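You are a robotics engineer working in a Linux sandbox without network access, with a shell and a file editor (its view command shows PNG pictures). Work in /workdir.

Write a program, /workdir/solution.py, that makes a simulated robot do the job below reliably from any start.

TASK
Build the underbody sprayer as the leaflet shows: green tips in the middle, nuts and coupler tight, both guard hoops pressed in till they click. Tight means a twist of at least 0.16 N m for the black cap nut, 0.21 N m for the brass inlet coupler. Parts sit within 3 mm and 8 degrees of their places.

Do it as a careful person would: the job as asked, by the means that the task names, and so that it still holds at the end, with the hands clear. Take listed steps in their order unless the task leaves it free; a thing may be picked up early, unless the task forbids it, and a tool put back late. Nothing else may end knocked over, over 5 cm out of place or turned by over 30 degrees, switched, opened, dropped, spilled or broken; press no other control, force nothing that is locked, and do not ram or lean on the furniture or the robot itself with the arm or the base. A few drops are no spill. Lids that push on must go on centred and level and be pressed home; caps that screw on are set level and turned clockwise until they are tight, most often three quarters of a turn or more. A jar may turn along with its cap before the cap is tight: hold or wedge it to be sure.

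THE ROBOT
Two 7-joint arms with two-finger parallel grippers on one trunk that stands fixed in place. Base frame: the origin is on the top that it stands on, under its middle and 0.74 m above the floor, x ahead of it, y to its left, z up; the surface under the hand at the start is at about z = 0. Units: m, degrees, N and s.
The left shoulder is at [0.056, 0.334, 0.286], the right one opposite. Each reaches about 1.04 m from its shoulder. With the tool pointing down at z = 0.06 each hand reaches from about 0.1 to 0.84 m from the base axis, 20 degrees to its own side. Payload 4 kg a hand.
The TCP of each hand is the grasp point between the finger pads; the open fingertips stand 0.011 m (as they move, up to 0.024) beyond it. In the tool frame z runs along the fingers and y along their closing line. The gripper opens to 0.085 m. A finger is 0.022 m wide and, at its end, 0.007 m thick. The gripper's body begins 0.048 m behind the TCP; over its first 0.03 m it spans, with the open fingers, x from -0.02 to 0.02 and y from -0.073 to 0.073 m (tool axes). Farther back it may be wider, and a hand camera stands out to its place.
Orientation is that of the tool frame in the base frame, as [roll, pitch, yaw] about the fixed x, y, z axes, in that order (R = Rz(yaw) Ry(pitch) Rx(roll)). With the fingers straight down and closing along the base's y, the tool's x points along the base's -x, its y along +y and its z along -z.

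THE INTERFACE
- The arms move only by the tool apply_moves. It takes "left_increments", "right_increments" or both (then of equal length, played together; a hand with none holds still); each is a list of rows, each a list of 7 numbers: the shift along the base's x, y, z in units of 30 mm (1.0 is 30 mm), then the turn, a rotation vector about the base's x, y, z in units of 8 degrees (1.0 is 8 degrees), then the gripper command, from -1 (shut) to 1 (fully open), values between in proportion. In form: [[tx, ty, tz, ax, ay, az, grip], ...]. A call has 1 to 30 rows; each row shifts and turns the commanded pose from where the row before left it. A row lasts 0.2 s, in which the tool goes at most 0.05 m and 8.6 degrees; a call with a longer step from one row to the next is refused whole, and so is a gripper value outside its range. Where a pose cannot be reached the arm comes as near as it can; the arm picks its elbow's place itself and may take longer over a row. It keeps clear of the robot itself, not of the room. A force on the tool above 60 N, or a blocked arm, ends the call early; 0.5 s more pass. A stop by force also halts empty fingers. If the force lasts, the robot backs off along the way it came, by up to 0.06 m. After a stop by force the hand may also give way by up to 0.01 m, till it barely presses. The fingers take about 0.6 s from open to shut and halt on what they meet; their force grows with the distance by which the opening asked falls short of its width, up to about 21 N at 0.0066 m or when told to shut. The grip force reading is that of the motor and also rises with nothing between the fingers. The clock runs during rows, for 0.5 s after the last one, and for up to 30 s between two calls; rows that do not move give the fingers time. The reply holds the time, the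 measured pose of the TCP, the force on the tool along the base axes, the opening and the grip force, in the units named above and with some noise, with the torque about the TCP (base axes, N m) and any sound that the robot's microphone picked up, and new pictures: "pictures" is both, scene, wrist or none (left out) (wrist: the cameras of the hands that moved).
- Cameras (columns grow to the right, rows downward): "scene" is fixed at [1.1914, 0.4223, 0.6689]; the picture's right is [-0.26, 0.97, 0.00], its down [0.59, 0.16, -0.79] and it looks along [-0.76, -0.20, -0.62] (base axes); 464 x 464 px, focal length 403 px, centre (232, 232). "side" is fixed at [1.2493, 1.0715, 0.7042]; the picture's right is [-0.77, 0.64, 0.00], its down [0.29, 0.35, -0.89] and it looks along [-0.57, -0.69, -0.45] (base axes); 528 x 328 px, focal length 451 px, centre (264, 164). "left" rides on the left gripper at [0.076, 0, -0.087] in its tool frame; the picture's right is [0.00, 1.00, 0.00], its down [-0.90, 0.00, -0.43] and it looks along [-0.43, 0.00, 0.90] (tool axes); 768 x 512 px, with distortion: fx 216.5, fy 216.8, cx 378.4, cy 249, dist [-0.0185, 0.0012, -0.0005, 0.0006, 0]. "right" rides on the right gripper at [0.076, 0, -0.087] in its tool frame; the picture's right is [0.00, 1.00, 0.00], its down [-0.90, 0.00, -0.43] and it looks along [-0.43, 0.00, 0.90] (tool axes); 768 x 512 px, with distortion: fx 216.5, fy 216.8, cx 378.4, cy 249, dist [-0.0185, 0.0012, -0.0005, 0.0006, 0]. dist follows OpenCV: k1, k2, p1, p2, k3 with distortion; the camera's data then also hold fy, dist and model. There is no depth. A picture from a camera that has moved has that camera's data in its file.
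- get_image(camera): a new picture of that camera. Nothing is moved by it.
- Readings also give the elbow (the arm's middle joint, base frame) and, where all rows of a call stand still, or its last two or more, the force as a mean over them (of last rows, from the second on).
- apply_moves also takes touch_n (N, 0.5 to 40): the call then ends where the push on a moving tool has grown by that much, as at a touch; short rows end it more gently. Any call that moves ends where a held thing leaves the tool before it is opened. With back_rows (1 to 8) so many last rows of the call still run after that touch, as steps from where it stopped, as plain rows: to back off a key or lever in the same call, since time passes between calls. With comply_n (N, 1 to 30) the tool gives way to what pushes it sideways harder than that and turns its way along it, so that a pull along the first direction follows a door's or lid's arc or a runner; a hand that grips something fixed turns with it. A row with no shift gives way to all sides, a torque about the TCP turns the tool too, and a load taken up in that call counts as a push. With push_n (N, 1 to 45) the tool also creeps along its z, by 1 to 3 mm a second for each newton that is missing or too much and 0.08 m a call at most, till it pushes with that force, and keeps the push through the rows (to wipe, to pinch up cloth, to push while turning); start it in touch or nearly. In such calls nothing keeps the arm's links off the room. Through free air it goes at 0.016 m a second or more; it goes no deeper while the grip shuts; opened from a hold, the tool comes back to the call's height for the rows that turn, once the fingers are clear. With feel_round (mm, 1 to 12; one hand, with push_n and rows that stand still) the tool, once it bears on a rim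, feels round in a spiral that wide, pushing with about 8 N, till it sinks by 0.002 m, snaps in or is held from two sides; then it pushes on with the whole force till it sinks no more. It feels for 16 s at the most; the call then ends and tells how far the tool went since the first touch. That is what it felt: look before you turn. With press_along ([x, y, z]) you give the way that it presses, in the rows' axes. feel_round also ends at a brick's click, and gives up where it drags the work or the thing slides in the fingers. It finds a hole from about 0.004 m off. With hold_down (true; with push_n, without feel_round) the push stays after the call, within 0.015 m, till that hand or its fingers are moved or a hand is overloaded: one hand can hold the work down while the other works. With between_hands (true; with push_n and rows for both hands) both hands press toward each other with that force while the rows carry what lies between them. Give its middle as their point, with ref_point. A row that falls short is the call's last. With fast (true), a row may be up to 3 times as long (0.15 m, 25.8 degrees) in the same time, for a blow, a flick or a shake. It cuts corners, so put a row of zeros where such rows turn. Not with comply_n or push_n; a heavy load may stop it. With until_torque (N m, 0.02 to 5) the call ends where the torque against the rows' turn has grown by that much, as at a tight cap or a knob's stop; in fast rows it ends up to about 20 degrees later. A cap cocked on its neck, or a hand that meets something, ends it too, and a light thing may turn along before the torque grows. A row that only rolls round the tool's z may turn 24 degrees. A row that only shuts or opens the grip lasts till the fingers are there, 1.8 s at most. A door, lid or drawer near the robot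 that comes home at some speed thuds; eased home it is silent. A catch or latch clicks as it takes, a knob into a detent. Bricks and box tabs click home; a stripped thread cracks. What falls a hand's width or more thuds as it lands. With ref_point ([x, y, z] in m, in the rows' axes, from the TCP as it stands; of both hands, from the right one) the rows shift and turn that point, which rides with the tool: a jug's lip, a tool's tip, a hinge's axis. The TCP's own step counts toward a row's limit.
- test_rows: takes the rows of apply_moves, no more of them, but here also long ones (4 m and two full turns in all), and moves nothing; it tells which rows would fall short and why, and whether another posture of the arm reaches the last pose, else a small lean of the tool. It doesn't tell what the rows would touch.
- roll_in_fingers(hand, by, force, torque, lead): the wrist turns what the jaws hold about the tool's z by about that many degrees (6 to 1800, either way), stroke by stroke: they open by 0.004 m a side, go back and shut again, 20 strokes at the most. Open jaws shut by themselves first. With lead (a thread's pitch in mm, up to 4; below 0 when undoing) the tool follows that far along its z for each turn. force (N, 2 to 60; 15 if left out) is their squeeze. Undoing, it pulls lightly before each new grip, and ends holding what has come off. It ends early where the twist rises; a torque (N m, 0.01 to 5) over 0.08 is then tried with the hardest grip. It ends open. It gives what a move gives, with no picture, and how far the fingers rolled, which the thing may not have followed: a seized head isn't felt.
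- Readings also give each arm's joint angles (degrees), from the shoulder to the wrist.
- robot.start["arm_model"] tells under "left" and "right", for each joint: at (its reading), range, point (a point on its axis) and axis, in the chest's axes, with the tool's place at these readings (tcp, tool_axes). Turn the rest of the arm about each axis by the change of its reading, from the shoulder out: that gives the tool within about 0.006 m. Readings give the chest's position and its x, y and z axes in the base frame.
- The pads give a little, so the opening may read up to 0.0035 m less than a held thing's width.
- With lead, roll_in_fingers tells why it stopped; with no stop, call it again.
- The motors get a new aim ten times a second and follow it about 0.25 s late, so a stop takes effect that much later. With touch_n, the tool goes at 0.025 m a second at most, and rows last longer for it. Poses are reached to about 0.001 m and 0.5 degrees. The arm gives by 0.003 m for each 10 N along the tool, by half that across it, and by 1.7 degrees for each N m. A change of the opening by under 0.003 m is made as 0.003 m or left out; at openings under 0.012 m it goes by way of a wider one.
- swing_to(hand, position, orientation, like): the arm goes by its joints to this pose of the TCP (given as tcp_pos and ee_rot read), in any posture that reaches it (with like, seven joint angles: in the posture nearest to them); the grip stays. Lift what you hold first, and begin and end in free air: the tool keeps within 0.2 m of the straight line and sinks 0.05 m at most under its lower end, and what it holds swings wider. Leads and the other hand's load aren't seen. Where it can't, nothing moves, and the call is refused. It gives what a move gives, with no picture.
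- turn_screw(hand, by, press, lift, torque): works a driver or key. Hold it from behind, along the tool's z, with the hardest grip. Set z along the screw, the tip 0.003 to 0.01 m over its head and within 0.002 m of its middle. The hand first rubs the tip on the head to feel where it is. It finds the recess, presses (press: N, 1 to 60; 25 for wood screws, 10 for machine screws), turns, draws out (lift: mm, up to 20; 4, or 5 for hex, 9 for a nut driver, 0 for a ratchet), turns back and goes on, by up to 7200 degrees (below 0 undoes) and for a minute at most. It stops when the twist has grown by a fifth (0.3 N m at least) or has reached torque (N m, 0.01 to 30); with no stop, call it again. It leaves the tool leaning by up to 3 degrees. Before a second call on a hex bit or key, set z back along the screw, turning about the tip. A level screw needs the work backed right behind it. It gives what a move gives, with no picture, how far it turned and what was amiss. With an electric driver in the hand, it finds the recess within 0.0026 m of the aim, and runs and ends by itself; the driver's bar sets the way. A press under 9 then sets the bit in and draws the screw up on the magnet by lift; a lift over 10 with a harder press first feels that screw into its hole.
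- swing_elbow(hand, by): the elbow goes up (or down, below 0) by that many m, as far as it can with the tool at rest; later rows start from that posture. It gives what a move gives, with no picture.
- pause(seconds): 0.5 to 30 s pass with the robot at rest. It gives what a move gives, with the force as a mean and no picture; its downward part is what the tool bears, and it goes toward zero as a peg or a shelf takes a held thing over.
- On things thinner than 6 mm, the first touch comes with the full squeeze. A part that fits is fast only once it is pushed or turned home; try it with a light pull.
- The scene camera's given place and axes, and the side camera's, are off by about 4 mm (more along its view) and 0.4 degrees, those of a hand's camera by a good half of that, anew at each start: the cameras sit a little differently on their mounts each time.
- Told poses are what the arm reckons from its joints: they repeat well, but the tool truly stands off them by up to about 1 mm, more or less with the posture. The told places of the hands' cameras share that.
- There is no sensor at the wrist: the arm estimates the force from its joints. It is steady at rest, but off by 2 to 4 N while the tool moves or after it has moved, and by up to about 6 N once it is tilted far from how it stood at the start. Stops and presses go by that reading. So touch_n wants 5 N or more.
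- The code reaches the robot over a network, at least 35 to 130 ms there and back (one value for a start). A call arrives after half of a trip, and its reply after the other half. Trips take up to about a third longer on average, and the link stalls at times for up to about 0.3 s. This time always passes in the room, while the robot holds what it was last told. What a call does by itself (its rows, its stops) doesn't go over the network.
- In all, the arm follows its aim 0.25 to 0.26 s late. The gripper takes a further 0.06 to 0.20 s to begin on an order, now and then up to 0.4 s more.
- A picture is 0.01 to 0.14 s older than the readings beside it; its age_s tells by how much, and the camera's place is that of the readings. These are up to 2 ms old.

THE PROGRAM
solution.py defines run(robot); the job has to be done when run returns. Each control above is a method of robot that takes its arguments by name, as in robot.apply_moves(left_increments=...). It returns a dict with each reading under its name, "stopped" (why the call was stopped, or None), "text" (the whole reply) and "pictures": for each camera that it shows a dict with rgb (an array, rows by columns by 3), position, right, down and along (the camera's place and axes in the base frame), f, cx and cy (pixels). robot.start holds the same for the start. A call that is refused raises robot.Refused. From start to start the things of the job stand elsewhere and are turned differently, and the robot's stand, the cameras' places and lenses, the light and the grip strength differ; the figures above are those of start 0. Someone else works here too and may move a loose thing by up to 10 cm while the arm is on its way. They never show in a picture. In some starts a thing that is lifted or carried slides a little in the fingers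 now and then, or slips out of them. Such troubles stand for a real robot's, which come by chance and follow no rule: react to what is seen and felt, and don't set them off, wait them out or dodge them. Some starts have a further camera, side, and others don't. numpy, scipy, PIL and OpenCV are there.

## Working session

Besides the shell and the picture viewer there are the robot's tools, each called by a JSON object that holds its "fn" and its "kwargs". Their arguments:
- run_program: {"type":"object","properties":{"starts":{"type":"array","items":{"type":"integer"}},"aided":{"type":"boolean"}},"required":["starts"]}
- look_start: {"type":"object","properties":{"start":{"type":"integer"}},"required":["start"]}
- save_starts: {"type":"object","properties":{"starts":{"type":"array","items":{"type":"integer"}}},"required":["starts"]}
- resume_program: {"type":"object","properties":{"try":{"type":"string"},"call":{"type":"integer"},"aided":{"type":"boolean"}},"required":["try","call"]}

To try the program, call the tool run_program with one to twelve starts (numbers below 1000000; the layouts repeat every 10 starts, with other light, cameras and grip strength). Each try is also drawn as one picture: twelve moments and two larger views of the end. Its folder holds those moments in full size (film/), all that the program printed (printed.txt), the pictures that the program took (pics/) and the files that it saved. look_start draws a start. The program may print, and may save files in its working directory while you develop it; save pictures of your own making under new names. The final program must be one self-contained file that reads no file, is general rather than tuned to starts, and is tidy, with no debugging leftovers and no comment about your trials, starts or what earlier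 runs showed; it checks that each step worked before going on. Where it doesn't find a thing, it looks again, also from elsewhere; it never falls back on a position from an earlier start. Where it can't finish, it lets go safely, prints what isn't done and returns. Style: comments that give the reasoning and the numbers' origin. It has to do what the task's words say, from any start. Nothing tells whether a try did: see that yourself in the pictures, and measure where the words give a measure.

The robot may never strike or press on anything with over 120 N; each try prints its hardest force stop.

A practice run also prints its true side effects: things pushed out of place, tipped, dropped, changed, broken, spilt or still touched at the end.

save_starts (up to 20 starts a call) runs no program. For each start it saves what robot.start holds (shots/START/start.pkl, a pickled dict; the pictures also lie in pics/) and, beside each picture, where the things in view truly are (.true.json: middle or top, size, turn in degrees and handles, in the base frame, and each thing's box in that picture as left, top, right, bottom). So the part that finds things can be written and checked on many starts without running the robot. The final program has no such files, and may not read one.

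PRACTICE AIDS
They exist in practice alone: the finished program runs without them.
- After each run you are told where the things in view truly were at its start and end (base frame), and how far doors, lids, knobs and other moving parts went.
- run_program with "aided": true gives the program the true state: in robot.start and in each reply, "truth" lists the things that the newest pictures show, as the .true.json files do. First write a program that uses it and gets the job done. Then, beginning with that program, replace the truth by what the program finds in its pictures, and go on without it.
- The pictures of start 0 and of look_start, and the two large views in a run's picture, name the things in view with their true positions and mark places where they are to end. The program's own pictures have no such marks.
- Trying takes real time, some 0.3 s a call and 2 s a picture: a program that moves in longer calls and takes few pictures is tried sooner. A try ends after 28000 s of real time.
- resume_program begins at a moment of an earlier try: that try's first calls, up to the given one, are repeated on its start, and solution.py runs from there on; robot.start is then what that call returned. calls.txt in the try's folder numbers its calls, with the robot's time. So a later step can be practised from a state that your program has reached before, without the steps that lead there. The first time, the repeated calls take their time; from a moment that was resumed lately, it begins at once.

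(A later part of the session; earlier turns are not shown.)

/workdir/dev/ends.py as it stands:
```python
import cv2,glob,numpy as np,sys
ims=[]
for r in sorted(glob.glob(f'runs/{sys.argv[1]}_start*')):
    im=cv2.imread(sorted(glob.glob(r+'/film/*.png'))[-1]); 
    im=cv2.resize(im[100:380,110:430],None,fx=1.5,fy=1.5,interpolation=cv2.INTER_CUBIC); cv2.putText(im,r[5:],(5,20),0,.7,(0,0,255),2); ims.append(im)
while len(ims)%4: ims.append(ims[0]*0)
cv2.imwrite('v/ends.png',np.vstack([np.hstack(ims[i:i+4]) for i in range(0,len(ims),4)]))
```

{"fn": "run_program", "kwargs": {"starts": [90,91,92,93,94,95,96,97,98,99,131,137]}}

```text
start 90: the program ran to its end; ended at 1193 s after 748 calls; force stops 0; side effects: none; picture: runs/030_start90/film.png
truly, at the start (base frame, m): spray bar middle [0.39, 0.21, 0.039], turned 179.0 degrees; blue strainer middle [0.767, 0.335, 0.016], turned 61.0 degrees; yellow spray tip middle [0.722, 0.274, 0.016], turned -90.0 degrees; blue strainer middle [0.665, 0.332, 0.016], turned 132.0 degrees; green spray tip middle [0.722, 0.222, 0.016], turned -90.0 degrees; blue strainer middle [0.776, 0.191, 0.02], turned -173.0 degrees; green spray tip middle [0.756, 0.086, 0.015], turned -4.0 degrees; blue strainer middle [0.765, 0.246, 0.02], turned 151.0 degrees; yellow spray tip middle [0.722, 0.17, 0.016], turned -90.0 degrees; red strainer middle [0.759, 0.003, 0.016], turned 93.0 degrees; black cap nut middle [0.666, 0.274, 0.017], turned -90.0 degrees; black cap nut middle [0.716, 0.338, 0.013], turned 39.0 degrees; black cap nut middle [0.651, 0.195, 0.017], turned -46.0 degrees; black cap nut middle [0.666, 0.118, 0.017], turned -90.0 degrees; brass inlet coupler middle [0.565, 0.037, 0.016], turned -64.0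 degrees; orange guard hoop middle [0.137, 0.177, 0.053], turned -175.0 degrees
truly, at the end (base frame, m): spray bar middle [0.394, 0.21, 0.039], turned 179.0 degrees; blue strainer middle [0.527, 0.219, 0.07], turned 50.0 degrees; yellow spray tip middle [0.263, 0.225, 0.091], turned -111.0 degrees; blue strainer middle [0.439, 0.221, 0.07], turned 112.0 degrees; green spray tip middle [0.439, 0.221, 0.091], turned -103.0 degrees; blue strainer middle [0.263, 0.225, 0.07], turned 76.0 degrees; green spray tip middle [0.349, 0.223, 0.091], turned -5.0 degrees; blue strainer middle [0.349, 0.223, 0.07], turned 142.0 degrees; yellow spray tip middle [0.527, 0.219, 0.091], turned -92.0 degrees; red strainer middle [0.393, 0.164, 0.07], turned 92.0 degrees; black cap nut middle [0.348, 0.223, 0.08], turned -72.0 degrees; black cap nut middle [0.262, 0.225, 0.08], turned -54.0 degrees; black cap nut middle [0.44, 0.221, 0.08], turned -69.0 degrees; black cap nut middle [0.526, 0.219, 0.08], turned -93.0 degrees; brass inlet coupler middle [0.393, 0.164, 0.091], turned -108.0 degrees; orange guard hoop middle [0.216, 0.214, 0.079], turned 179.0 degrees
Trying again: the blue strainer is not where it was.
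The sprayer is built.

start 91: the program ran to its end; ended at 1129 s after 683 calls; force stops 0; side effects: none; picture: runs/030_start91/film.png
truly, at the start (base frame, m): spray bar middle [0.405, 0.18, 0.039], turned -179.0 degrees; blue strainer middle [0.778, 0.274, 0.02], turned -90.0 degrees; yellow spray tip middle [0.743, 0.341, 0.011], turned 161.0 degrees; blue strainer middle [0.64, 0.23, 0.02], turned 53.0 degrees; green spray tip middle [0.734, 0.243, 0.012], turned -154.0 degrees; blue strainer middle [0.781, 0.328, 0.016], turned -93.0 degrees; green spray tip middle [0.743, 0.102, 0.015], turned 158.0 degrees; blue strainer middle [0.756, 0.181, 0.02], turned 62.0 degrees; yellow spray tip middle [0.722, 0.17, 0.016], turned -90.0 degrees; red strainer middle [0.769, -0.003, 0.016], turned -65.0 degrees; black cap nut middle [0.635, 0.343, 0.013], turned 124.0 degrees; black cap nut middle [0.652, 0.285, 0.017], turned 163.0 degrees; black cap nut middle [0.666, 0.17, 0.017], turned -90.0 degrees; black cap nut middle [0.666, 0.118, 0.017], turned -90.0 degrees; brass inlet coupler middle [0.571, 0.063, 0.016], turned 113.0 degrees; orange guard hoop middle [0.138, 0.147, 0.053], turned 171.0 degrees
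truly, at the end (base frame, m): spray bar middle [0.404, 0.18, 0.039], turned -179.0 degrees; blue strainer middle [0.271, 0.191, 0.071], turned -171.0 degrees; yellow spray tip middle [0.536, 0.192, 0.091], turned 138.0 degrees; blue strainer middle [0.536, 0.193, 0.07], turned 42.0 degrees; green spray tip middle [0.357, 0.192, 0.091], turned 56.0 degrees; blue strainer middle [0.358, 0.191, 0.071], turned -124.0 degrees; green spray tip middle [0.449, 0.192, 0.091], turned 155.0 degrees; blue strainer middle [0.449, 0.192, 0.07], turned 54.0 degrees; yellow spray tip middle [0.271, 0.19, 0.091], turned -110.0 degrees; red strainer middle [0.404, 0.134, 0.07], turned -81.0 degrees; black cap nut middle [0.536, 0.193, 0.08], turned 88.0 degrees; black cap nut middle [0.272, 0.191, 0.081], turned -146.0 degrees; black cap nut middle [0.358, 0.192, 0.081], turned -20.0 degrees; black cap nut middle [0.45, 0.193, 0.08], turned -101.0 degrees; brass inlet coupler middle [0.404, 0.134, 0.091], turned 72.0 degrees; orange guard hoop middle [0.226, 0.179, 0.079], turned -179.0 degrees
The sprayer is built.

start 92: the program ran to its end; ended at 1135 s after 684 calls; force stops 0; side effects: none; picture: runs/030_start92/film.png
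truly, at the start (base frame, m): spray bar middle [0.392, 0.236, 0.039], turned 18.0 degrees; blue strainer middle [0.778, 0.274, 0.02], turned -90.0 degrees; yellow spray tip middle [0.722, 0.274, 0.016], turned -90.0 degrees; blue strainer middle [0.739, 0.342, 0.016], turned -130.0 degrees; green spray tip middle [0.722, 0.222, 0.016], turned -90.0 degrees; blue strainer middle [0.778, 0.17, 0.02], turned -90.0 degrees; green spray tip middle [0.722, 0.118, 0.016], turned -90.0 degrees; blue strainer middle [0.778, 0.118, 0.02], turned -90.0 degrees; yellow spray tip middle [0.722, 0.17, 0.016], turned -90.0 degrees; red strainer middle [0.755, 0.043, 0.02], turned -135.0 degrees; black cap nut middle [0.666, 0.274, 0.017], turned -90.0 degrees; black cap nut middle [0.666, 0.325, 0.013], turned -90.0 degrees; black cap nut middle [0.666, 0.17, 0.017], turned -90.0 degrees; black cap nut middle [0.666, 0.118, 0.017], turned -90.0 degrees; brass inlet coupler middle [0.595, 0.03, 0.016], turned -23.0 degrees; orange guard hoop middle [0.14, 0.162, 0.053], turned 177.0 degrees
truly, at the end (base frame, m): spray bar middle [0.39, 0.225, 0.039], turned 18.0 degrees; blue strainer middle [0.268, 0.173, 0.07], turned -176.0 degrees; yellow spray tip middle [0.268, 0.173, 0.091], turned -124.0 degrees; blue strainer middle [0.519, 0.255, 0.071], turned -141.0 degrees; green spray tip middle [0.437, 0.227, 0.091], turned -91.0 degrees; blue strainer middle [0.438, 0.227, 0.07], turned -88.0 degrees; green spray tip middle [0.35, 0.2, 0.091], turned -94.0 degrees; blue strainer middle [0.35, 0.199, 0.071], turned -94.0 degrees; yellow spray tip middle [0.519, 0.255, 0.091], turned -90.0 degrees; red strainer middle [0.376, 0.268, 0.07], turned -124.0 degrees; black cap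 nut middle [0.35, 0.199, 0.081], turned -5.0 degrees; black cap nut middle [0.269, 0.173, 0.08], turned -70.0 degrees; black cap nut middle [0.52, 0.255, 0.081], turned -9.0 degrees; black cap nut middle [0.438, 0.228, 0.08], turned -90.0 degrees; brass inlet coupler middle [0.376, 0.269, 0.091], turned 42.0 degrees; orange guard hoop middle [0.221, 0.17, 0.079], turned -162.0 degrees
The sprayer is built.

start 93: the program ran to its end; ended at 1168 s after 677 calls; force stops 0; side effects: none; picture: runs/030_start93/film.png
truly, at the start (base frame, m): spray bar middle [0.41, 0.117, 0.039], turned -177.0 degrees; blue strainer middle [0.752, 0.263, 0.02], turned 4.0 degrees; yellow spray tip middle [0.714, 0.279, 0.015], turned -168.0 degrees; blue strainer middle [0.778, 0.216, 0.02], turned -88.0 degrees; green spray tip middle [0.722, 0.214, 0.016], turned -88.0 degrees; blue strainer middle [0.78, 0.164, 0.02], turned -88.0 degrees; green spray tip middle [0.756, 0.053, 0.015], turned 22.0 degrees; blue strainer middle [0.781, 0.112, 0.02], turned -88.0 degrees; yellow spray tip middle [0.724, 0.162, 0.016], turned -88.0 degrees; red strainer middle [0.778, 0.326, 0.016], turned 24.0 degrees; black cap nut middle [0.664, 0.264, 0.017], turned -88.0 degrees; black cap nut middle [0.666, 0.212, 0.017], turned -88.0 degrees; black cap nut middle [0.668, 0.16, 0.017], turned -88.0 degrees; black cap nut middle [0.669, 0.108, 0.017], turned -88.0 degrees; brass inlet coupler middle [0.684, 0.005, 0.017], turned -97.0 degrees; orange guard hoop middle [0.144, 0.173, 0.053], turned -167.0 degrees
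truly, at the end (base frame, m): spray bar middle [0.403, 0.116, 0.039], turned -177.0 degrees; blue strainer middle [0.535, 0.133, 0.071], turned -6.0 degrees; yellow spray tip middle [0.271, 0.121, 0.091], turned 22.0 degrees; blue strainer middle [0.449, 0.129, 0.07], turned -108.0 degrees; green spray tip middle [0.449, 0.129, 0.091], turned -109.0 degrees; blue strainer middle [0.357, 0.125, 0.07], turned -107.0 degrees; green spray tip middle [0.357, 0.125, 0.091], turned -2.0 degrees; blue strainer middle [0.271, 0.121, 0.07], turned -144.0 degrees; yellow spray tip middle [0.535, 0.134, 0.091], turned -99.0 degrees; red strainer middle [0.405, 0.07, 0.07], turned -19.0 degrees; black cap nut middle [0.271, 0.122, 0.08], turned -104.0 degrees; black cap nut middle [0.449, 0.13, 0.08], turned -122.0 degrees; black cap nut middle [0.357, 0.126, 0.08], turned -125.0 degrees; black cap nut middle [0.535, 0.134, 0.081], turned -9.0 degrees; brass inlet coupler middle [0.405, 0.07, 0.091], turned 20.0 degrees; orange guard hoop middle [0.225, 0.108, 0.079], turned -177.0 degrees
The sprayer is built.

start 94: the program ran to its end; ended at 1209 s after 748 calls; force stops 0; side effects: none; picture: runs/030_start94/film.png
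truly, at the start (base frame, m): spray bar middle [0.408, 0.186, 0.039], turned -9.0 degrees; blue strainer middle [0.787, 0.338, 0.016], turned -14.0 degrees; yellow spray tip middle [0.747, 0.317, 0.011], turned 8.0 degrees; blue strainer middle [0.75, 0.256, 0.02], turned -116.0 degrees; green spray tip middle [0.722, 0.222, 0.016], turned -90.0 degrees; blue strainer middle [0.769, 0.134, 0.02], turned -27.0 degrees; green spray tip middle [0.722, 0.118, 0.016], turned -90.0 degrees; blue strainer middle [0.635, 0.321, 0.016], turned -28.0 degrees; yellow spray tip middle [0.722, 0.17, 0.016], turned -90.0 degrees; red strainer middle [0.788, 0.006, 0.016], turned 8.0 degrees; black cap nut middle [0.666, 0.274, 0.017], turned -90.0 degrees; black cap nut middle [0.666, 0.222, 0.017], turned -90.0 degrees; black cap nut middle [0.666, 0.17, 0.017], turned -90.0 degrees; black cap nut middle [0.666, 0.118, 0.017], turned -90.0 degrees; brass inlet coupler middle [0.665, -0.078, 0.016], turned -24.0 degrees; orange guard hoop middle [0.154, 0.162, 0.053], turned 173.0 degrees
truly, at the end (base frame, m): spray bar middle [0.401, 0.198, 0.039], turned -11.0 degrees; blue strainer middle [0.354, 0.195, 0.07], turned -46.0 degrees; yellow spray tip middle [0.27, 0.212, 0.091], turned -26.0 degrees; blue strainer middle [0.444, 0.178, 0.071], turned -129.0 degrees; green spray tip middle [0.444, 0.178, 0.091], turned -103.0 degrees; blue strainer middle [0.27, 0.211, 0.07], turned -91.0 degrees; green spray tip middle [0.354, 0.196, 0.091], turned -104.0 degrees; blue strainer middle [0.528, 0.16, 0.071], turned -32.0 degrees; yellow spray tip middle [0.528, 0.161, 0.091], turned -101.0 degrees; red strainer middle [0.41, 0.242, 0.07], turned -17.0 degrees; black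 cap nut middle [0.269, 0.212, 0.08], turned -133.0 degrees; black cap nut middle [0.528, 0.161, 0.081], turned -32.0 degrees; black cap nut middle [0.444, 0.177, 0.081], turned -19.0 degrees; black cap nut middle [0.354, 0.195, 0.08], turned -72.0 degrees; brass inlet coupler middle [0.41, 0.243, 0.091], turned 64.0 degrees; orange guard hoop middle [0.226, 0.232, 0.079], turned 170.0 degrees
Trying again: the black nut is not where it was.
Trying again: a move ended early (stopped in row 8 (left hand): the held thing left the tool; the commanded pose is now the measured one).
The sprayer is built.

start 95: the program ran to its end; ended at 1150 s after 704 calls; force stops 0; side effects: none; picture: runs/030_start95/film.png
truly, at the start (base frame, m): spray bar middle [0.401, 0.284, 0.039], turned 9.0 degrees; blue strainer middle [0.684, 0.216, 0.02], turned 35.0 degrees; yellow spray tip middle [0.722, 0.274, 0.016], turned -90.0 degrees; blue strainer middle [0.728, 0.321, 0.016], turned -60.0 degrees; green spray tip middle [0.754, 0.215, 0.015], turned -86.0 degrees; blue strainer middle [0.77, 0.155, 0.02], turned 90.0 degrees; green spray tip middle [0.722, 0.118, 0.016], turned -90.0 degrees; blue strainer middle [0.778, 0.118, 0.02], turned -90.0 degrees; yellow spray tip middle [0.722, 0.17, 0.016], turned -90.0 degrees; red strainer middle [0.778, 0.066, 0.02], turned -90.0 degrees; black cap nut middle [0.666, 0.274, 0.017], turned -90.0 degrees; black cap nut middle [0.674, 0.339, 0.013], turned 132.0 degrees; black cap nut middle [0.666, 0.17, 0.017], turned -90.0 degrees; black cap nut middle [0.666, 0.118, 0.017], turned -90.0 degrees; brass inlet coupler middle [0.693, -0.068, 0.016], turned -95.0 degrees; orange guard hoop middle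 [0.139, 0.176, 0.053], turned 174.0 degrees
truly, at the end (base frame, m): spray bar middle [0.403, 0.287, 0.039], turned 9.0 degrees; blue strainer middle [0.536, 0.297, 0.07], turned 35.0 degrees; yellow spray tip middle [0.276, 0.255, 0.091], turned -99.0 degrees; blue strainer middle [0.45, 0.283, 0.071], turned -69.0 degrees; green spray tip middle [0.36, 0.269, 0.091], turned -101.0 degrees; blue strainer middle [0.36, 0.269, 0.071], turned 90.0 degrees; green spray tip middle [0.45, 0.284, 0.091], turned -80.0 degrees; blue strainer middle [0.275, 0.255, 0.071], turned -179.0 degrees; yellow spray tip middle [0.536, 0.297, 0.091], turned -90.0 degrees; red strainer middle [0.395, 0.333, 0.07], turned -93.0 degrees; black cap nut middle [0.36, 0.268, 0.081], turned -9.0 degrees; black cap nut middle [0.275, 0.255, 0.081], turned -168.0 degrees; black cap nut middle [0.451, 0.283, 0.081], turned -47.0 degrees; black cap nut middle [0.535, 0.297, 0.08], turned -92.0 degrees; brass inlet coupler middle [0.396, 0.333, 0.091], turned 80.0 degrees; orange guard hoop middle [0.227, 0.259, 0.079], turned -171.0 degrees
The sprayer is built.

start 96: the program ran to its end; ended at 1026 s after 619 calls; force stops 0; side effects: bar tip1 on the floor; picture: runs/030_start96/film.png
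truly, at the start (base frame, m): spray bar middle [0.416, 0.072, 0.039], turned 176.0 degrees; blue strainer middle [0.706, 0.33, 0.016], turned 89.0 degrees; yellow spray tip middle [0.646, 0.341, 0.011], turned 131.0 degrees; blue strainer middle [0.778, 0.222, 0.02], turned -90.0 degrees; green spray tip middle [0.739, 0.242, 0.012], turned 155.0 degrees; blue strainer middle [0.778, 0.17, 0.02], turned -90.0 degrees; green spray tip middle [0.722, 0.119, 0.016], turned -90.0 degrees; blue strainer middle [0.762, 0.132, 0.02], turned -152.0 degrees; yellow spray tip middle [0.722, 0.17, 0.016], turned -90.0 degrees; red strainer middle [0.776, 0.091, 0.02], turned 32.0 degrees; black cap nut middle [0.666, 0.274, 0.017], turned -90.0 degrees; black cap nut middle [0.666, 0.222, 0.017], turned -90.0 degrees; black cap nut middle [0.666, 0.17, 0.017], turned -90.0 degrees; black cap nut middle [0.666, 0.118, 0.017], turned -90.0 degrees; brass inlet coupler middle [0.707, 0.091, 0.02], turned 123.0 degrees; orange guard hoop middle [0.153, 0.158, 0.053], turned -171.0 degrees
truly, at the end (base frame, m): spray bar middle [0.416, 0.072, 0.039], turned 176.0 degrees; blue strainer middle [0.549, 0.074, 0.071], turned 59.0 degrees; yellow spray tip middle [0.55, 0.074, 0.091], turned 101.0 degrees; blue strainer middle [0.463, 0.08, 0.071], turned -106.0 degrees; green spray tip middle [-1.636, 1.639, -0.73], turned 125.0 degrees; blue strainer middle [0.371, 0.087, 0.071], turned -120.0 degrees; green spray tip middle [0.463, 0.08, 0.091], turned -40.0 degrees; blue strainer middle [0.286, 0.093, 0.071], turned 177.0 degrees; yellow spray tip middle [0.286, 0.093, 0.091], turned -129.0 degrees; red strainer middle [0.412, 0.026, 0.071], turned 11.0 degrees; black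 cap nut middle [0.666, 0.274, 0.017], turned -90.0 degrees; black cap nut middle [0.666, 0.222, 0.017], turned -90.0 degrees; black cap nut middle [0.666, 0.17, 0.017], turned -90.0 degrees; black cap nut middle [0.666, 0.118, 0.017], turned -90.0 degrees; brass inlet coupler middle [0.706, 0.093, 0.02], turned 120.0 degrees; orange guard hoop middle [0.153, 0.158, 0.053], turned -171.0 degrees
Trying again: the green tip is not where it was.
Trying again: the fingers missed the green tip.
Trying again: a move ended early (out of reach).
Trying again: no green tip is found within reach.
Trying again: no green tip is found within reach.
Trying again: no green tip is found within reach.
Trying again: no green tip is found within reach.
Trying again: no green tip is found within reach.
Trying again: no green tip is found within reach.
Trying again: no green tip is found within reach.
Trying again: no green tip is found within reach.
Trying again: no green tip is found within reach.
Trying again: no green tip is found within reach.
Trying again: no green tip is found within reach.
Trying again: no green tip is found within reach.
Trying again: no green tip is found within reach.
Trying again: no green tip is found within reach.
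Not done: one green tip is not fitted.
Not done: one black nut is not fitted.
Not done: one black nut is not fitted.
Not done: one black nut is not fitted.
Not done: one black nut is not fitted.
Not done: one brass coupler is not fitted.
Not done: one orange hoop is not fitted.
Not done: one orange hoop is not fitted.

start 97: the program ran to its end; ended at 1088 s after 722 calls; force stops 0; side effects: none; picture: runs/030_start97/film.png
truly, at the start (base frame, m): spray bar middle [0.295, 0.188, 0.039], turned -174.0 degrees; blue strainer middle [0.678, 0.274, 0.02], turned -90.0 degrees; yellow spray tip middle [0.622, 0.274, 0.016], turned -90.0 degrees; blue strainer middle [0.662, 0.332, 0.016], turned 1.0 degrees; green spray tip middle [0.641, 0.225, 0.015], turned 109.0 degrees; blue strainer middle [0.553, 0.336, 0.016], turned 114.0 degrees; green spray tip middle [0.628, 0.098, 0.015], turned 108.0 degrees; blue strainer middle [0.613, 0.333, 0.016], turned 76.0 degrees; yellow spray tip middle [0.622, 0.17, 0.016], turned -90.0 degrees; red strainer middle [0.678, 0.066, 0.02], turned -90.0 degrees; black cap nut middle [0.576, 0.282, 0.017], turned -57.0 degrees; black cap nut middle [0.566, 0.222, 0.017], turned -90.0 degrees; black cap nut middle [0.566, 0.17, 0.017], turned -90.0 degrees; black cap nut middle [0.566, 0.118, 0.017], turned -90.0 degrees; brass inlet coupler middle [0.48, 0.062, 0.016], turned -20.0 degrees; orange guard hoop middle [0.043, 0.191, 0.053], turned -172.0 degrees
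truly, at the end (base frame, m): spray bar middle [0.299, 0.19, 0.039], turned -174.0 degrees; blue strainer middle [0.167, 0.188, 0.071], turned -135.0 degrees; yellow spray tip middle [0.166, 0.189, 0.091], turned -139.0 degrees; blue strainer middle [0.344, 0.207, 0.07], turned -30.0 degrees; green spray tip middle [0.344, 0.207, 0.091], turned 87.0 degrees; blue strainer middle [0.252, 0.198, 0.07], turned 70.0 degrees; green spray tip middle [0.252, 0.198, 0.091], turned 87.0 degrees; blue strainer middle [0.43, 0.215, 0.07], turned 56.0 degrees; yellow spray tip middle [0.429, 0.215, 0.091], turned -91.0 degrees; red strainer middle [0.304, 0.145, 0.07], turned -111.0 degrees; black cap nut middle [0.166, 0.189, 0.081], turned -16.0 degrees; black cap nut middle [0.429, 0.215, 0.08], turned -107.0 degrees; black cap nut middle [0.343, 0.206, 0.08], turned -101.0 degrees; black cap nut middle [0.252, 0.197, 0.08], turned -123.0 degrees; brass inlet coupler middle [0.303, 0.144, 0.091], turned -119.0 degrees; orange guard hoop middle [0.122, 0.173, 0.079], turned -174.0 degrees
The sprayer is built.

start 98: the program ran to its end; ended at 1261 s after 756 calls; force stops 0; side effects: none; picture: runs/030_start98/film.png
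truly, at the start (base frame, m): spray bar middle [0.405, 0.258, 0.039], turned -17.0 degrees; blue strainer middle [0.761, 0.297, 0.02], turned 65.0 degrees; yellow spray tip middle [0.722, 0.274, 0.016], turned -90.0 degrees; blue strainer middle [0.653, 0.32, 0.016], turned 69.0 degrees; green spray tip middle [0.713, 0.186, 0.012], turned 120.0 degrees; blue strainer middle [0.785, 0.0, 0.016], turned -60.0 degrees; green spray tip middle [0.746, 0.111, 0.015], turned -84.0 degrees; blue strainer middle [0.778, 0.118, 0.02], turned -90.0 degrees; yellow spray tip middle [0.707, 0.163, 0.015], turned 143.0 degrees; red strainer middle [0.758, 0.218, 0.02], turned 171.0 degrees; black cap nut middle [0.785, 0.342, 0.013], turned 6.0 degrees; black cap nut middle [0.666, 0.222, 0.017], turned -90.0 degrees; black cap nut middle [0.666, 0.17, 0.017], turned -90.0 degrees; black cap nut middle [0.666, 0.118, 0.017], turned -90.0 degrees; brass inlet coupler middle [0.653, 0.001, 0.016], turned 8.0 degrees; orange guard hoop middle [0.136, 0.134, 0.053], turned 170.0 degrees
truly, at the end (base frame, m): spray bar middle [0.398, 0.266, 0.039], turned -18.0 degrees; blue strainer middle [0.438, 0.241, 0.07], turned 53.0 degrees; yellow spray tip middle [0.52, 0.215, 0.091], turned -101.0 degrees; blue strainer middle [0.52, 0.215, 0.071], turned 48.0 degrees; green spray tip middle [0.35, 0.268, 0.091], turned 157.0 degrees; blue strainer middle [0.269, 0.294, 0.07], turned -143.0 degrees; green spray tip middle [0.438, 0.241, 0.091], turned -77.0 degrees; blue strainer middle [0.35, 0.269, 0.07], turned -82.0 degrees; yellow spray tip middle [0.269, 0.294, 0.091], turned -38.0 degrees; red strainer middle [0.412, 0.309, 0.07], turned 169.0 degrees; black cap nut middle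 [0.268, 0.295, 0.08], turned 159.0 degrees; black cap nut middle [0.52, 0.214, 0.081], turned -19.0 degrees; black cap nut middle [0.35, 0.268, 0.08], turned -90.0 degrees; black cap nut middle [0.438, 0.24, 0.08], turned -90.0 degrees; brass inlet coupler middle [0.412, 0.31, 0.091], turned 75.0 degrees; orange guard hoop middle [0.228, 0.32, 0.079], turned -18.0 degrees
The sprayer is built.

start 99: the program ran to its end; ended at 1130 s after 717 calls; force stops 0; side effects: none; picture: runs/030_start99/film.png
truly, at the start (base frame, m): spray bar middle [0.404, 0.199, 0.039], turned 172.0 degrees; blue strainer middle [0.75, 0.328, 0.016], turned 102.0 degrees; yellow spray tip middle [0.722, 0.274, 0.016], turned -90.0 degrees; blue strainer middle [0.756, 0.24, 0.02], turned 12.0 degrees; green spray tip middle [0.722, 0.222, 0.016], turned -90.0 degrees; blue strainer middle [0.77, 0.005, 0.009], turned 166.0 degrees; green spray tip middle [0.742, 0.089, 0.015], turned 19.0 degrees; blue strainer middle [0.778, 0.118, 0.02], turned -90.0 degrees; yellow spray tip middle [0.722, 0.17, 0.016], turned -90.0 degrees; red strainer middle [0.655, 0.342, 0.016], turned 137.0 degrees; black cap nut middle [0.705, 0.328, 0.013], turned -89.0 degrees; black cap nut middle [0.666, 0.222, 0.017], turned -90.0 degrees; black cap nut middle [0.666, 0.17, 0.017], turned -90.0 degrees; black cap nut middle [0.666, 0.118, 0.017], turned -90.0 degrees; brass inlet coupler middle [0.541, 0.059, 0.016], turned 167.0 degrees; orange guard hoop middle [0.152, 0.185, 0.053], turned 174.0 degrees
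truly, at the end (base frame, m): spray bar middle [0.398, 0.199, 0.039], turned 171.0 degrees; blue strainer middle [0.53, 0.189, 0.071], turned 81.0 degrees; yellow spray tip middle [0.27, 0.232, 0.091], turned -113.0 degrees; blue strainer middle [0.445, 0.203, 0.071], turned 0.0 degrees; green spray tip middle [0.445, 0.203, 0.091], turned -101.0 degrees; blue strainer middle [0.27, 0.232, 0.07], turned 59.0 degrees; green spray tip middle [0.355, 0.217, 0.091], turned 17.0 degrees; blue strainer middle [0.355, 0.218, 0.071], turned -93.0 degrees; yellow spray tip middle [0.529, 0.189, 0.091], turned -102.0 degrees; red strainer middle [0.391, 0.154, 0.07], turned 104.0 degrees; black cap nut middle [0.27, 0.232, 0.08], turned -53.0 degrees; black cap nut middle [0.53, 0.189, 0.081], turned -20.0 degrees; black cap nut middle [0.354, 0.218, 0.081], turned -61.0 degrees; black cap nut middle [0.445, 0.203, 0.081], turned -14.0 degrees; brass inlet coupler middle [0.39, 0.154, 0.091], turned 39.0 degrees; orange guard hoop middle [0.222, 0.228, 0.079], turned 171.0 degrees
The sprayer is built.

start 131: the program ran to its end; ended at 1165 s after 721 calls; force stops 0; side effects: none; picture: runs/030_start131/film.png
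truly, at the start (base frame, m): spray bar middle [0.405, 0.18, 0.039], turned -179.0 degrees; blue strainer middle [0.778, 0.274, 0.02], turned -90.0 degrees; yellow spray tip middle [0.743, 0.341, 0.011], turned 161.0 degrees; blue strainer middle [0.64, 0.23, 0.02], turned 53.0 degrees; green spray tip middle [0.734, 0.243, 0.012], turned -154.0 degrees; blue strainer middle [0.781, 0.328, 0.016], turned -93.0 degrees; green spray tip middle [0.743, 0.102, 0.015], turned 158.0 degrees; blue strainer middle [0.756, 0.181, 0.02], turned 62.0 degrees; yellow spray tip middle [0.722, 0.17, 0.016], turned -90.0 degrees; red strainer middle [0.769, -0.003, 0.016], turned -65.0 degrees; black cap nut middle [0.635, 0.343, 0.013], turned 124.0 degrees; black cap nut middle [0.652, 0.285, 0.017], turned 163.0 degrees; black cap nut middle [0.666, 0.17, 0.017], turned -90.0 degrees; black cap nut middle [0.666, 0.118, 0.017], turned -90.0 degrees; brass inlet coupler middle [0.571, 0.063, 0.016], turned 113.0 degrees; orange guard hoop middle [0.138, 0.147, 0.053], turned 171.0 degrees
truly, at the end (base frame, m): spray bar middle [0.399, 0.178, 0.039], turned -179.0 degrees; blue strainer middle [0.268, 0.189, 0.07], turned -171.0 degrees; yellow spray tip middle [0.53, 0.192, 0.091], turned 140.0 degrees; blue strainer middle [0.531, 0.192, 0.071], turned 43.0 degrees; green spray tip middle [0.354, 0.19, 0.091], turned 58.0 degrees; blue strainer middle [0.354, 0.19, 0.07], turned -126.0 degrees; green spray tip middle [0.444, 0.191, 0.091], turned 156.0 degrees; blue strainer middle [0.444, 0.19, 0.07], turned 52.0 degrees; yellow spray tip middle [0.268, 0.189, 0.091], turned -111.0 degrees; red strainer middle [0.4, 0.132, 0.07], turned -67.0 degrees; black cap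 nut middle [0.531, 0.192, 0.081], turned -179.0 degrees; black cap nut middle [0.267, 0.189, 0.08], turned 112.0 degrees; black cap nut middle [0.445, 0.191, 0.08], turned -109.0 degrees; black cap nut middle [0.353, 0.19, 0.08], turned -110.0 degrees; brass inlet coupler middle [0.4, 0.132, 0.091], turned 71.0 degrees; orange guard hoop middle [0.221, 0.177, 0.079], turned -179.0 degrees
Trying again: the black nut is not where it was.
The sprayer is built.

start 137: the program ran to its end; ended at 1080 s after 722 calls; force stops 0; side effects: none; picture: runs/030_start137/film.png
truly, at the start (base frame, m): spray bar middle [0.295, 0.189, 0.039], turned -174.0 degrees; blue strainer middle [0.678, 0.274, 0.02], turned -90.0 degrees; yellow spray tip middle [0.622, 0.274, 0.016], turned -90.0 degrees; blue strainer middle [0.662, 0.333, 0.016], turned 1.0 degrees; green spray tip middle [0.641, 0.225, 0.015], turned 109.0 degrees; blue strainer middle [0.553, 0.336, 0.016], turned 114.0 degrees; green spray tip middle [0.628, 0.098, 0.015], turned 108.0 degrees; blue strainer middle [0.613, 0.333, 0.016], turned 76.0 degrees; yellow spray tip middle [0.622, 0.17, 0.016], turned -90.0 degrees; red strainer middle [0.678, 0.066, 0.02], turned -90.0 degrees; black cap nut middle [0.576, 0.282, 0.017], turned -57.0 degrees; black cap nut middle [0.566, 0.222, 0.017], turned -90.0 degrees; black cap nut middle [0.566, 0.17, 0.017], turned -90.0 degrees; black cap nut middle [0.566, 0.118, 0.017], turned -90.0 degrees; brass inlet coupler middle [0.48, 0.062, 0.016], turned -20.0 degrees; orange guard hoop middle [0.043, 0.191, 0.053], turned -172.0 degrees
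truly, at the end (base frame, m): spray bar middle [0.289, 0.185, 0.039], turned -176.0 degrees; blue strainer middle [0.156, 0.188, 0.07], turned -142.0 degrees; yellow spray tip middle [0.156, 0.188, 0.091], turned -145.0 degrees; blue strainer middle [0.242, 0.194, 0.071], turned -42.0 degrees; green spray tip middle [0.333, 0.199, 0.091], turned 86.0 degrees; blue strainer middle [0.333, 0.2, 0.071], turned 81.0 degrees; green spray tip middle [0.242, 0.193, 0.091], turned 86.0 degrees; blue strainer middle [0.419, 0.205, 0.07], turned 53.0 degrees; yellow spray tip middle [0.419, 0.205, 0.091], turned -93.0 degrees; red strainer middle [0.291, 0.139, 0.07], turned -114.0 degrees; black cap nut middle [0.156, 0.189, 0.08], turned -111.0 degrees; black cap nut middle [0.42, 0.205, 0.08], turned -113.0 degrees; black cap nut middle [0.334, 0.2, 0.081], turned -30.0 degrees; black cap nut middle [0.242, 0.194, 0.081], turned -23.0 degrees; brass inlet coupler middle [0.292, 0.139, 0.091], turned -132.0 degrees; orange guard hoop middle [0.111, 0.174, 0.079], turned -176.0 degrees
Trying again: the black nut is not where it was.
The sprayer is built.
```

```bash
cd /workdir && ls runs/030_start96 runs/030_start96/film | head -40; ls runs/030_start96/pics | wc -l; head -c 1500 runs/030_start96/calls.txt; python3 dev/ends.py 030
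```

```text
runs/030_start96:
calls.txt
film
film.png
pics
printed.txt
solution.py

runs/030_start96/film:
00_0s.png
01_56s.png
02_96s.png
03_123s.png
04_173s.png
05_239s.png
06_334s.png
07_470s.png
08_651s.png
09_776s.png
10_907s.png
11_1026s.png
498
1 1.8 s apply_moves
2 3.7 s swing_to
3 13.1 s swing_to
4 14.0 s apply_moves
5 14.1 s get_image
6 16.9 s apply_moves
7 17.0 s get_image
8 19.7 s apply_moves
9 19.8 s get_image
10 24.4 s apply_moves
11 24.5 s get_image
12 27.1 s apply_moves
13 27.1 s get_image
14 32.7 s apply_moves
15 32.8 s get_image
16 34.5 s apply_moves
17 34.6 s get_image
18 36.4 s apply_moves
19 36.4 s get_image
20 49.8 s apply_moves
21 49.9 s get_image
22 51.3 s apply_moves
23 51.4 s get_image
24 53.1 s apply_moves
25 55.9 s apply_moves
26 57.1 s apply_moves
27 59.2 s apply_moves
28 61.8 s apply_moves
29 61.8 s get_image
30 62.9 s apply_moves
31 64.2 s apply_moves
32 69.6 s apply_moves
33 70.6 s apply_moves
34 72.2 s apply_moves
35 73.5 s apply_moves
36 73.5 s get_image
37 76.4 s apply_moves
38 76.5 s get_image
39 77.9 s apply_moves
40 78.0 s get_image
41 79.7 s apply_moves
42 82.5 s apply_moves
43 83.7 s apply_moves
44 85.8 s apply_moves
45 88.6 s apply_moves
46 88.7 s get_image
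47 89.7 s apply_moves
48 91.1 s apply_moves
49 96.4 s apply_moves
50 97.4 s apply_moves
51 99.0 s apply_moves
52 100.3 s apply_moves
53 100.4 s get_image
54 103.3 s apply_moves
55 103.4 s get_image
56 104.9 s apply_moves
57 105.0 s get_image
58 106.2 s apply_moves
59 109.0 s apply_moves
60 110.0 s apply_moves
61 112.1 s apply_moves
62 115.5 s apply_moves
63 115.6 s get_image
64 116.6 s apply_moves
65 118.0 s apply_moves
66 123.4 s apply_moves
67 124.8 s apply_moves
68 126.3 s apply_moves
69 127.7 s apply_moves
70 127.7 s get_imag
```

View /workdir/runs/030_start96/film.png

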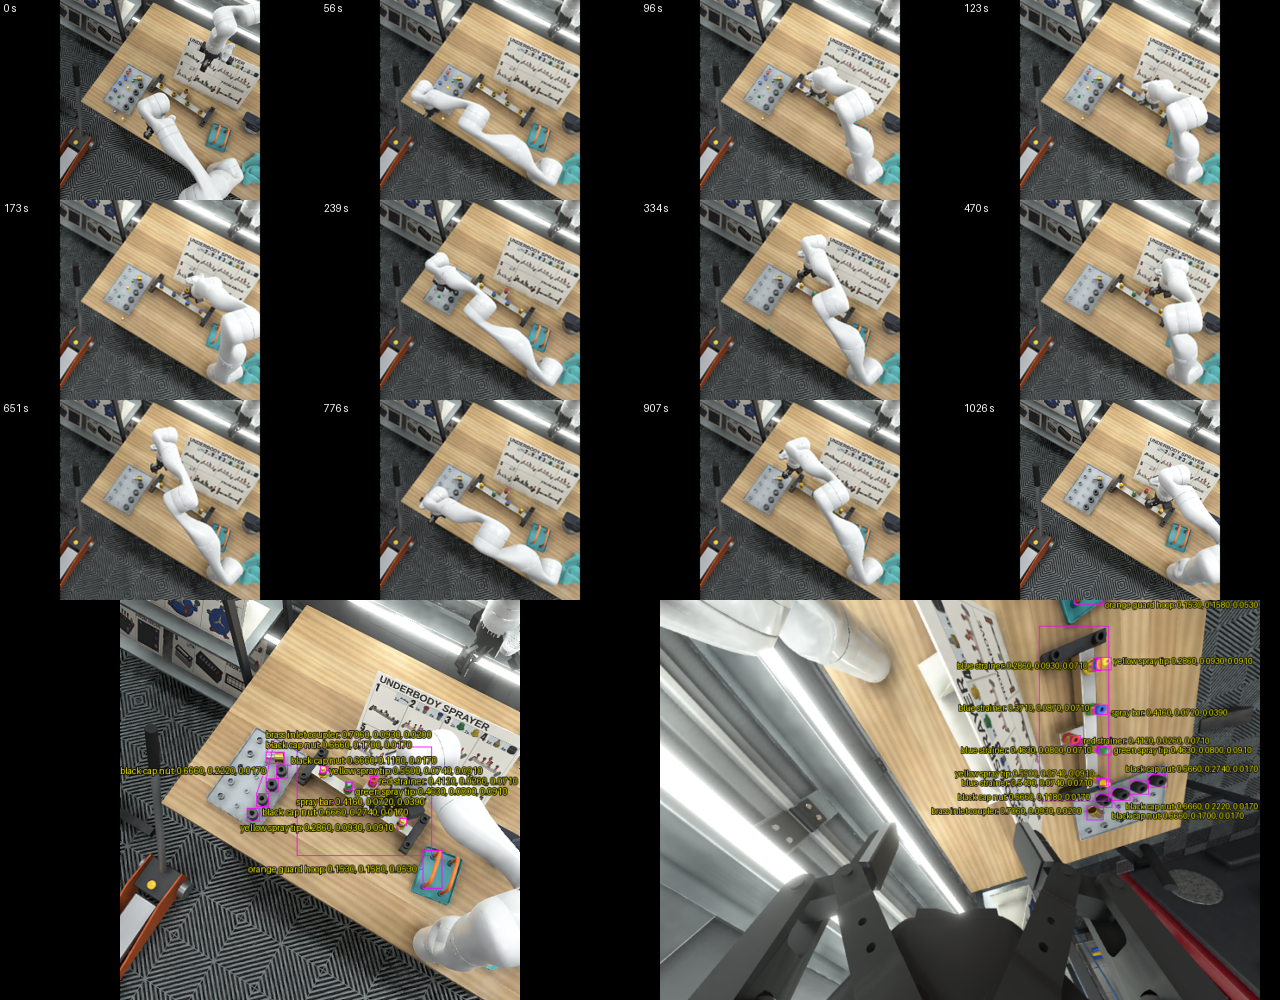

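```bash
cd /workdir && awk '$2>225 && $2<470' runs/030_start96/calls.txt | awk '{printf "%s:%s:%s ", $1,$2,substr($4,1,3)} END{print ""}'; ls runs/030_start96/pics | sed -n '1,12p'; cat dev/lib.py
```

```text
130:225.4:app 131:225.5:get 132:226.7:app 133:228.3:app 134:230.8:app 135:232.3:app 136:233.9:app 137:235.2:app 138:235.3:get 139:239.4:app 140:239.5:get 141:240.9:app 142:241.0:get 143:242.7:app 144:245.4:app 145:246.6:app 146:248.8:app 147:251.4:app 148:251.5:get 149:252.6:app 150:253.9:app 151:256.5:app 152:257.5:app 153:259.1:app 154:260.3:app 155:260.4:get 156:264.0:app 157:264.1:get 158:266.2:app 159:266.3:get 160:268.5:app 161:271.3:app 162:272.4:app 163:274.6:app 164:278.5:app 165:280.6:app 166:283.2:app 167:284.2:app 168:285.8:app 169:288.3:app 170:295.2:swi 171:298.9:app 172:299.0:get 173:301.0:app 174:306.8:app 175:306.9:get 176:311.5:app 177:311.6:get 178:314.2:app 179:314.3:get 180:316.9:app 181:317.0:get 182:318.6:app 183:318.7:get 184:320.4:app 185:320.5:get 186:329.1:app 187:329.2:get 188:330.8:app 189:330.8:get 190:332.6:app 191:332.7:get 192:334.3:app 193:334.4:get 194:336.2:app 195:336.3:get 196:337.9:app 197:338.0:get 198:344.4:app 199:347.3:swi 200:351.1:app 201:351.2:get 202:353.2:app 203:353.2:get 204:356.2:app 205:360.5:swi 206:363.6:app 207:363.7:get 208:365.1:app 209:365.1:get 210:369.7:app 211:369.7:get 212:371.8:app 213:371.9:get 214:374.2:app 215:378.4:swi 216:380.7:app 217:380.8:get 218:382.2:app 219:382.3:get 220:383.8:app 221:386.6:app 222:387.9:app 223:389.6:app 224:391.6:app 225:394.6:app 226:396.5:app 227:397.7:app 228:397.8:get 229:402.4:app 230:402.5:get 231:405.1:app 232:405.1:get 233:407.8:app 234:407.8:get 235:409.4:app 236:409.5:get 237:411.3:app 238:411.3:get 239:419.3:app 240:419.4:get 241:421.2:app 242:421.3:get 243:423.1:app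 244:423.2:get 245:425.5:app 246:425.6:get 247:428.2:app 248:428.2:get 249:430.0:app 250:430.1:get 251:435.6:app 252:435.6:get 253:437.7:app 254:439.7:app 255:439.8:get 256:444.4:app 257:444.4:get 258:447.0:app 259:447.1:get 260:449.9:app 261:449.9:get 262:451.6:app 263:451.6:get 264:453.2:app 265:453.3:get 266:461.2:app 267:461.3:get 268:463.9:app 269:464.0:get 270:465.8:app 271:465.9:get 272:467.5:app 273:467.6:get 274:469.5:app 275:469.6:get 
000_left.json
000_left.png
000_right.json
000_right.png
000_scene.json
000_scene.png
000_side.json
000_side.png
006_left.json
006_left.png
008_left.json
008_left.png
import sys,glob,pickle,time
sys.path[:0]=['dev','.']
import numpy as np
np.set_printoptions(precision=3,suppress=True,linewidth=200)
from geo import tile,dots
_src=''.join(open(f).read() for f in sorted(glob.glob('src/[0-9]_*.py')))
open('/tmp/_all.py','w').write(_src)
exec(compile(_src,'/tmp/_all.py','exec'))
def pics(run,pat='m*'): return [pickle.load(open(f,'rb')) for f in sorted(glob.glob(f'{run}/{pat}.pkl'))]
def grey3(m): return np.dstack([np.clip(m*255,0,255).astype(np.uint8)]*3)
def truths(P):
    T={}
    for p in P:
        for t in p['truth'] or []: T[(t['name'],tuple(t['centre']))]=t
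    return list(T.values())

def old_view(p,m,w=.085):
    C=np.array([p['right'],p['down'],p['along']]).T; T=np.array([[0,1,0],[-.9026,0,-.4305],[-.4305,0,.9026]]).T
    R=Rotation.from_matrix(C@T.T).as_matrix(); return View(p,m,make_pose(p['position']-R@CAMERA,R),w)

def load(run,n):
    d=pickle.load(open(f'runs/{run}/v{n:03d}.pkl','rb')); d['rgb']=cv2.imdecode(d['rgb'],1)
    v=View(d,np.zeros(6) if d['mount'] is None else d['mount'],d['pose'],d['width']); return d,v
def crop(v,pt,half=40,z=6,img=None,pts=None,col=(255,0,0)):
    c=v.project(np.asarray(pt,float)).round().astype(int); img=v.picture['rgb'] if img is None else img
    im=cv2.copyMakeBorder(img,half,half,half,half,0)[c[1]:c[1]+2*half,c[0]:c[0]+2*half]
    im=cv2.resize(im,None,fx=z,fy=z,interpolation=cv2.INTER_CUBIC)
    if pts is not None:
        for q in (v.project(pts)-c+half+.5)*z-.5: cv2.circle(im,tuple(int(round(x)) for x in q),1,col,-1)
    return im
def save(name,ims,cols=3):
    h=max(i.shape[0] for i in ims); w=max(i.shape[1] for i in ims)
    ims=[cv2.copyMakeBorder(i,0,h-i.shape[0],0,w-i.shape[1],0) for i in ims]
    while len(ims)%cols: ims.append(ims[0]*0)
    cv2.imwrite('v/'+name+'.png',np.vstack([np.hstack(ims[i:i+cols]) for i in range(0,len(ims),cols)])[...,::-1])
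```

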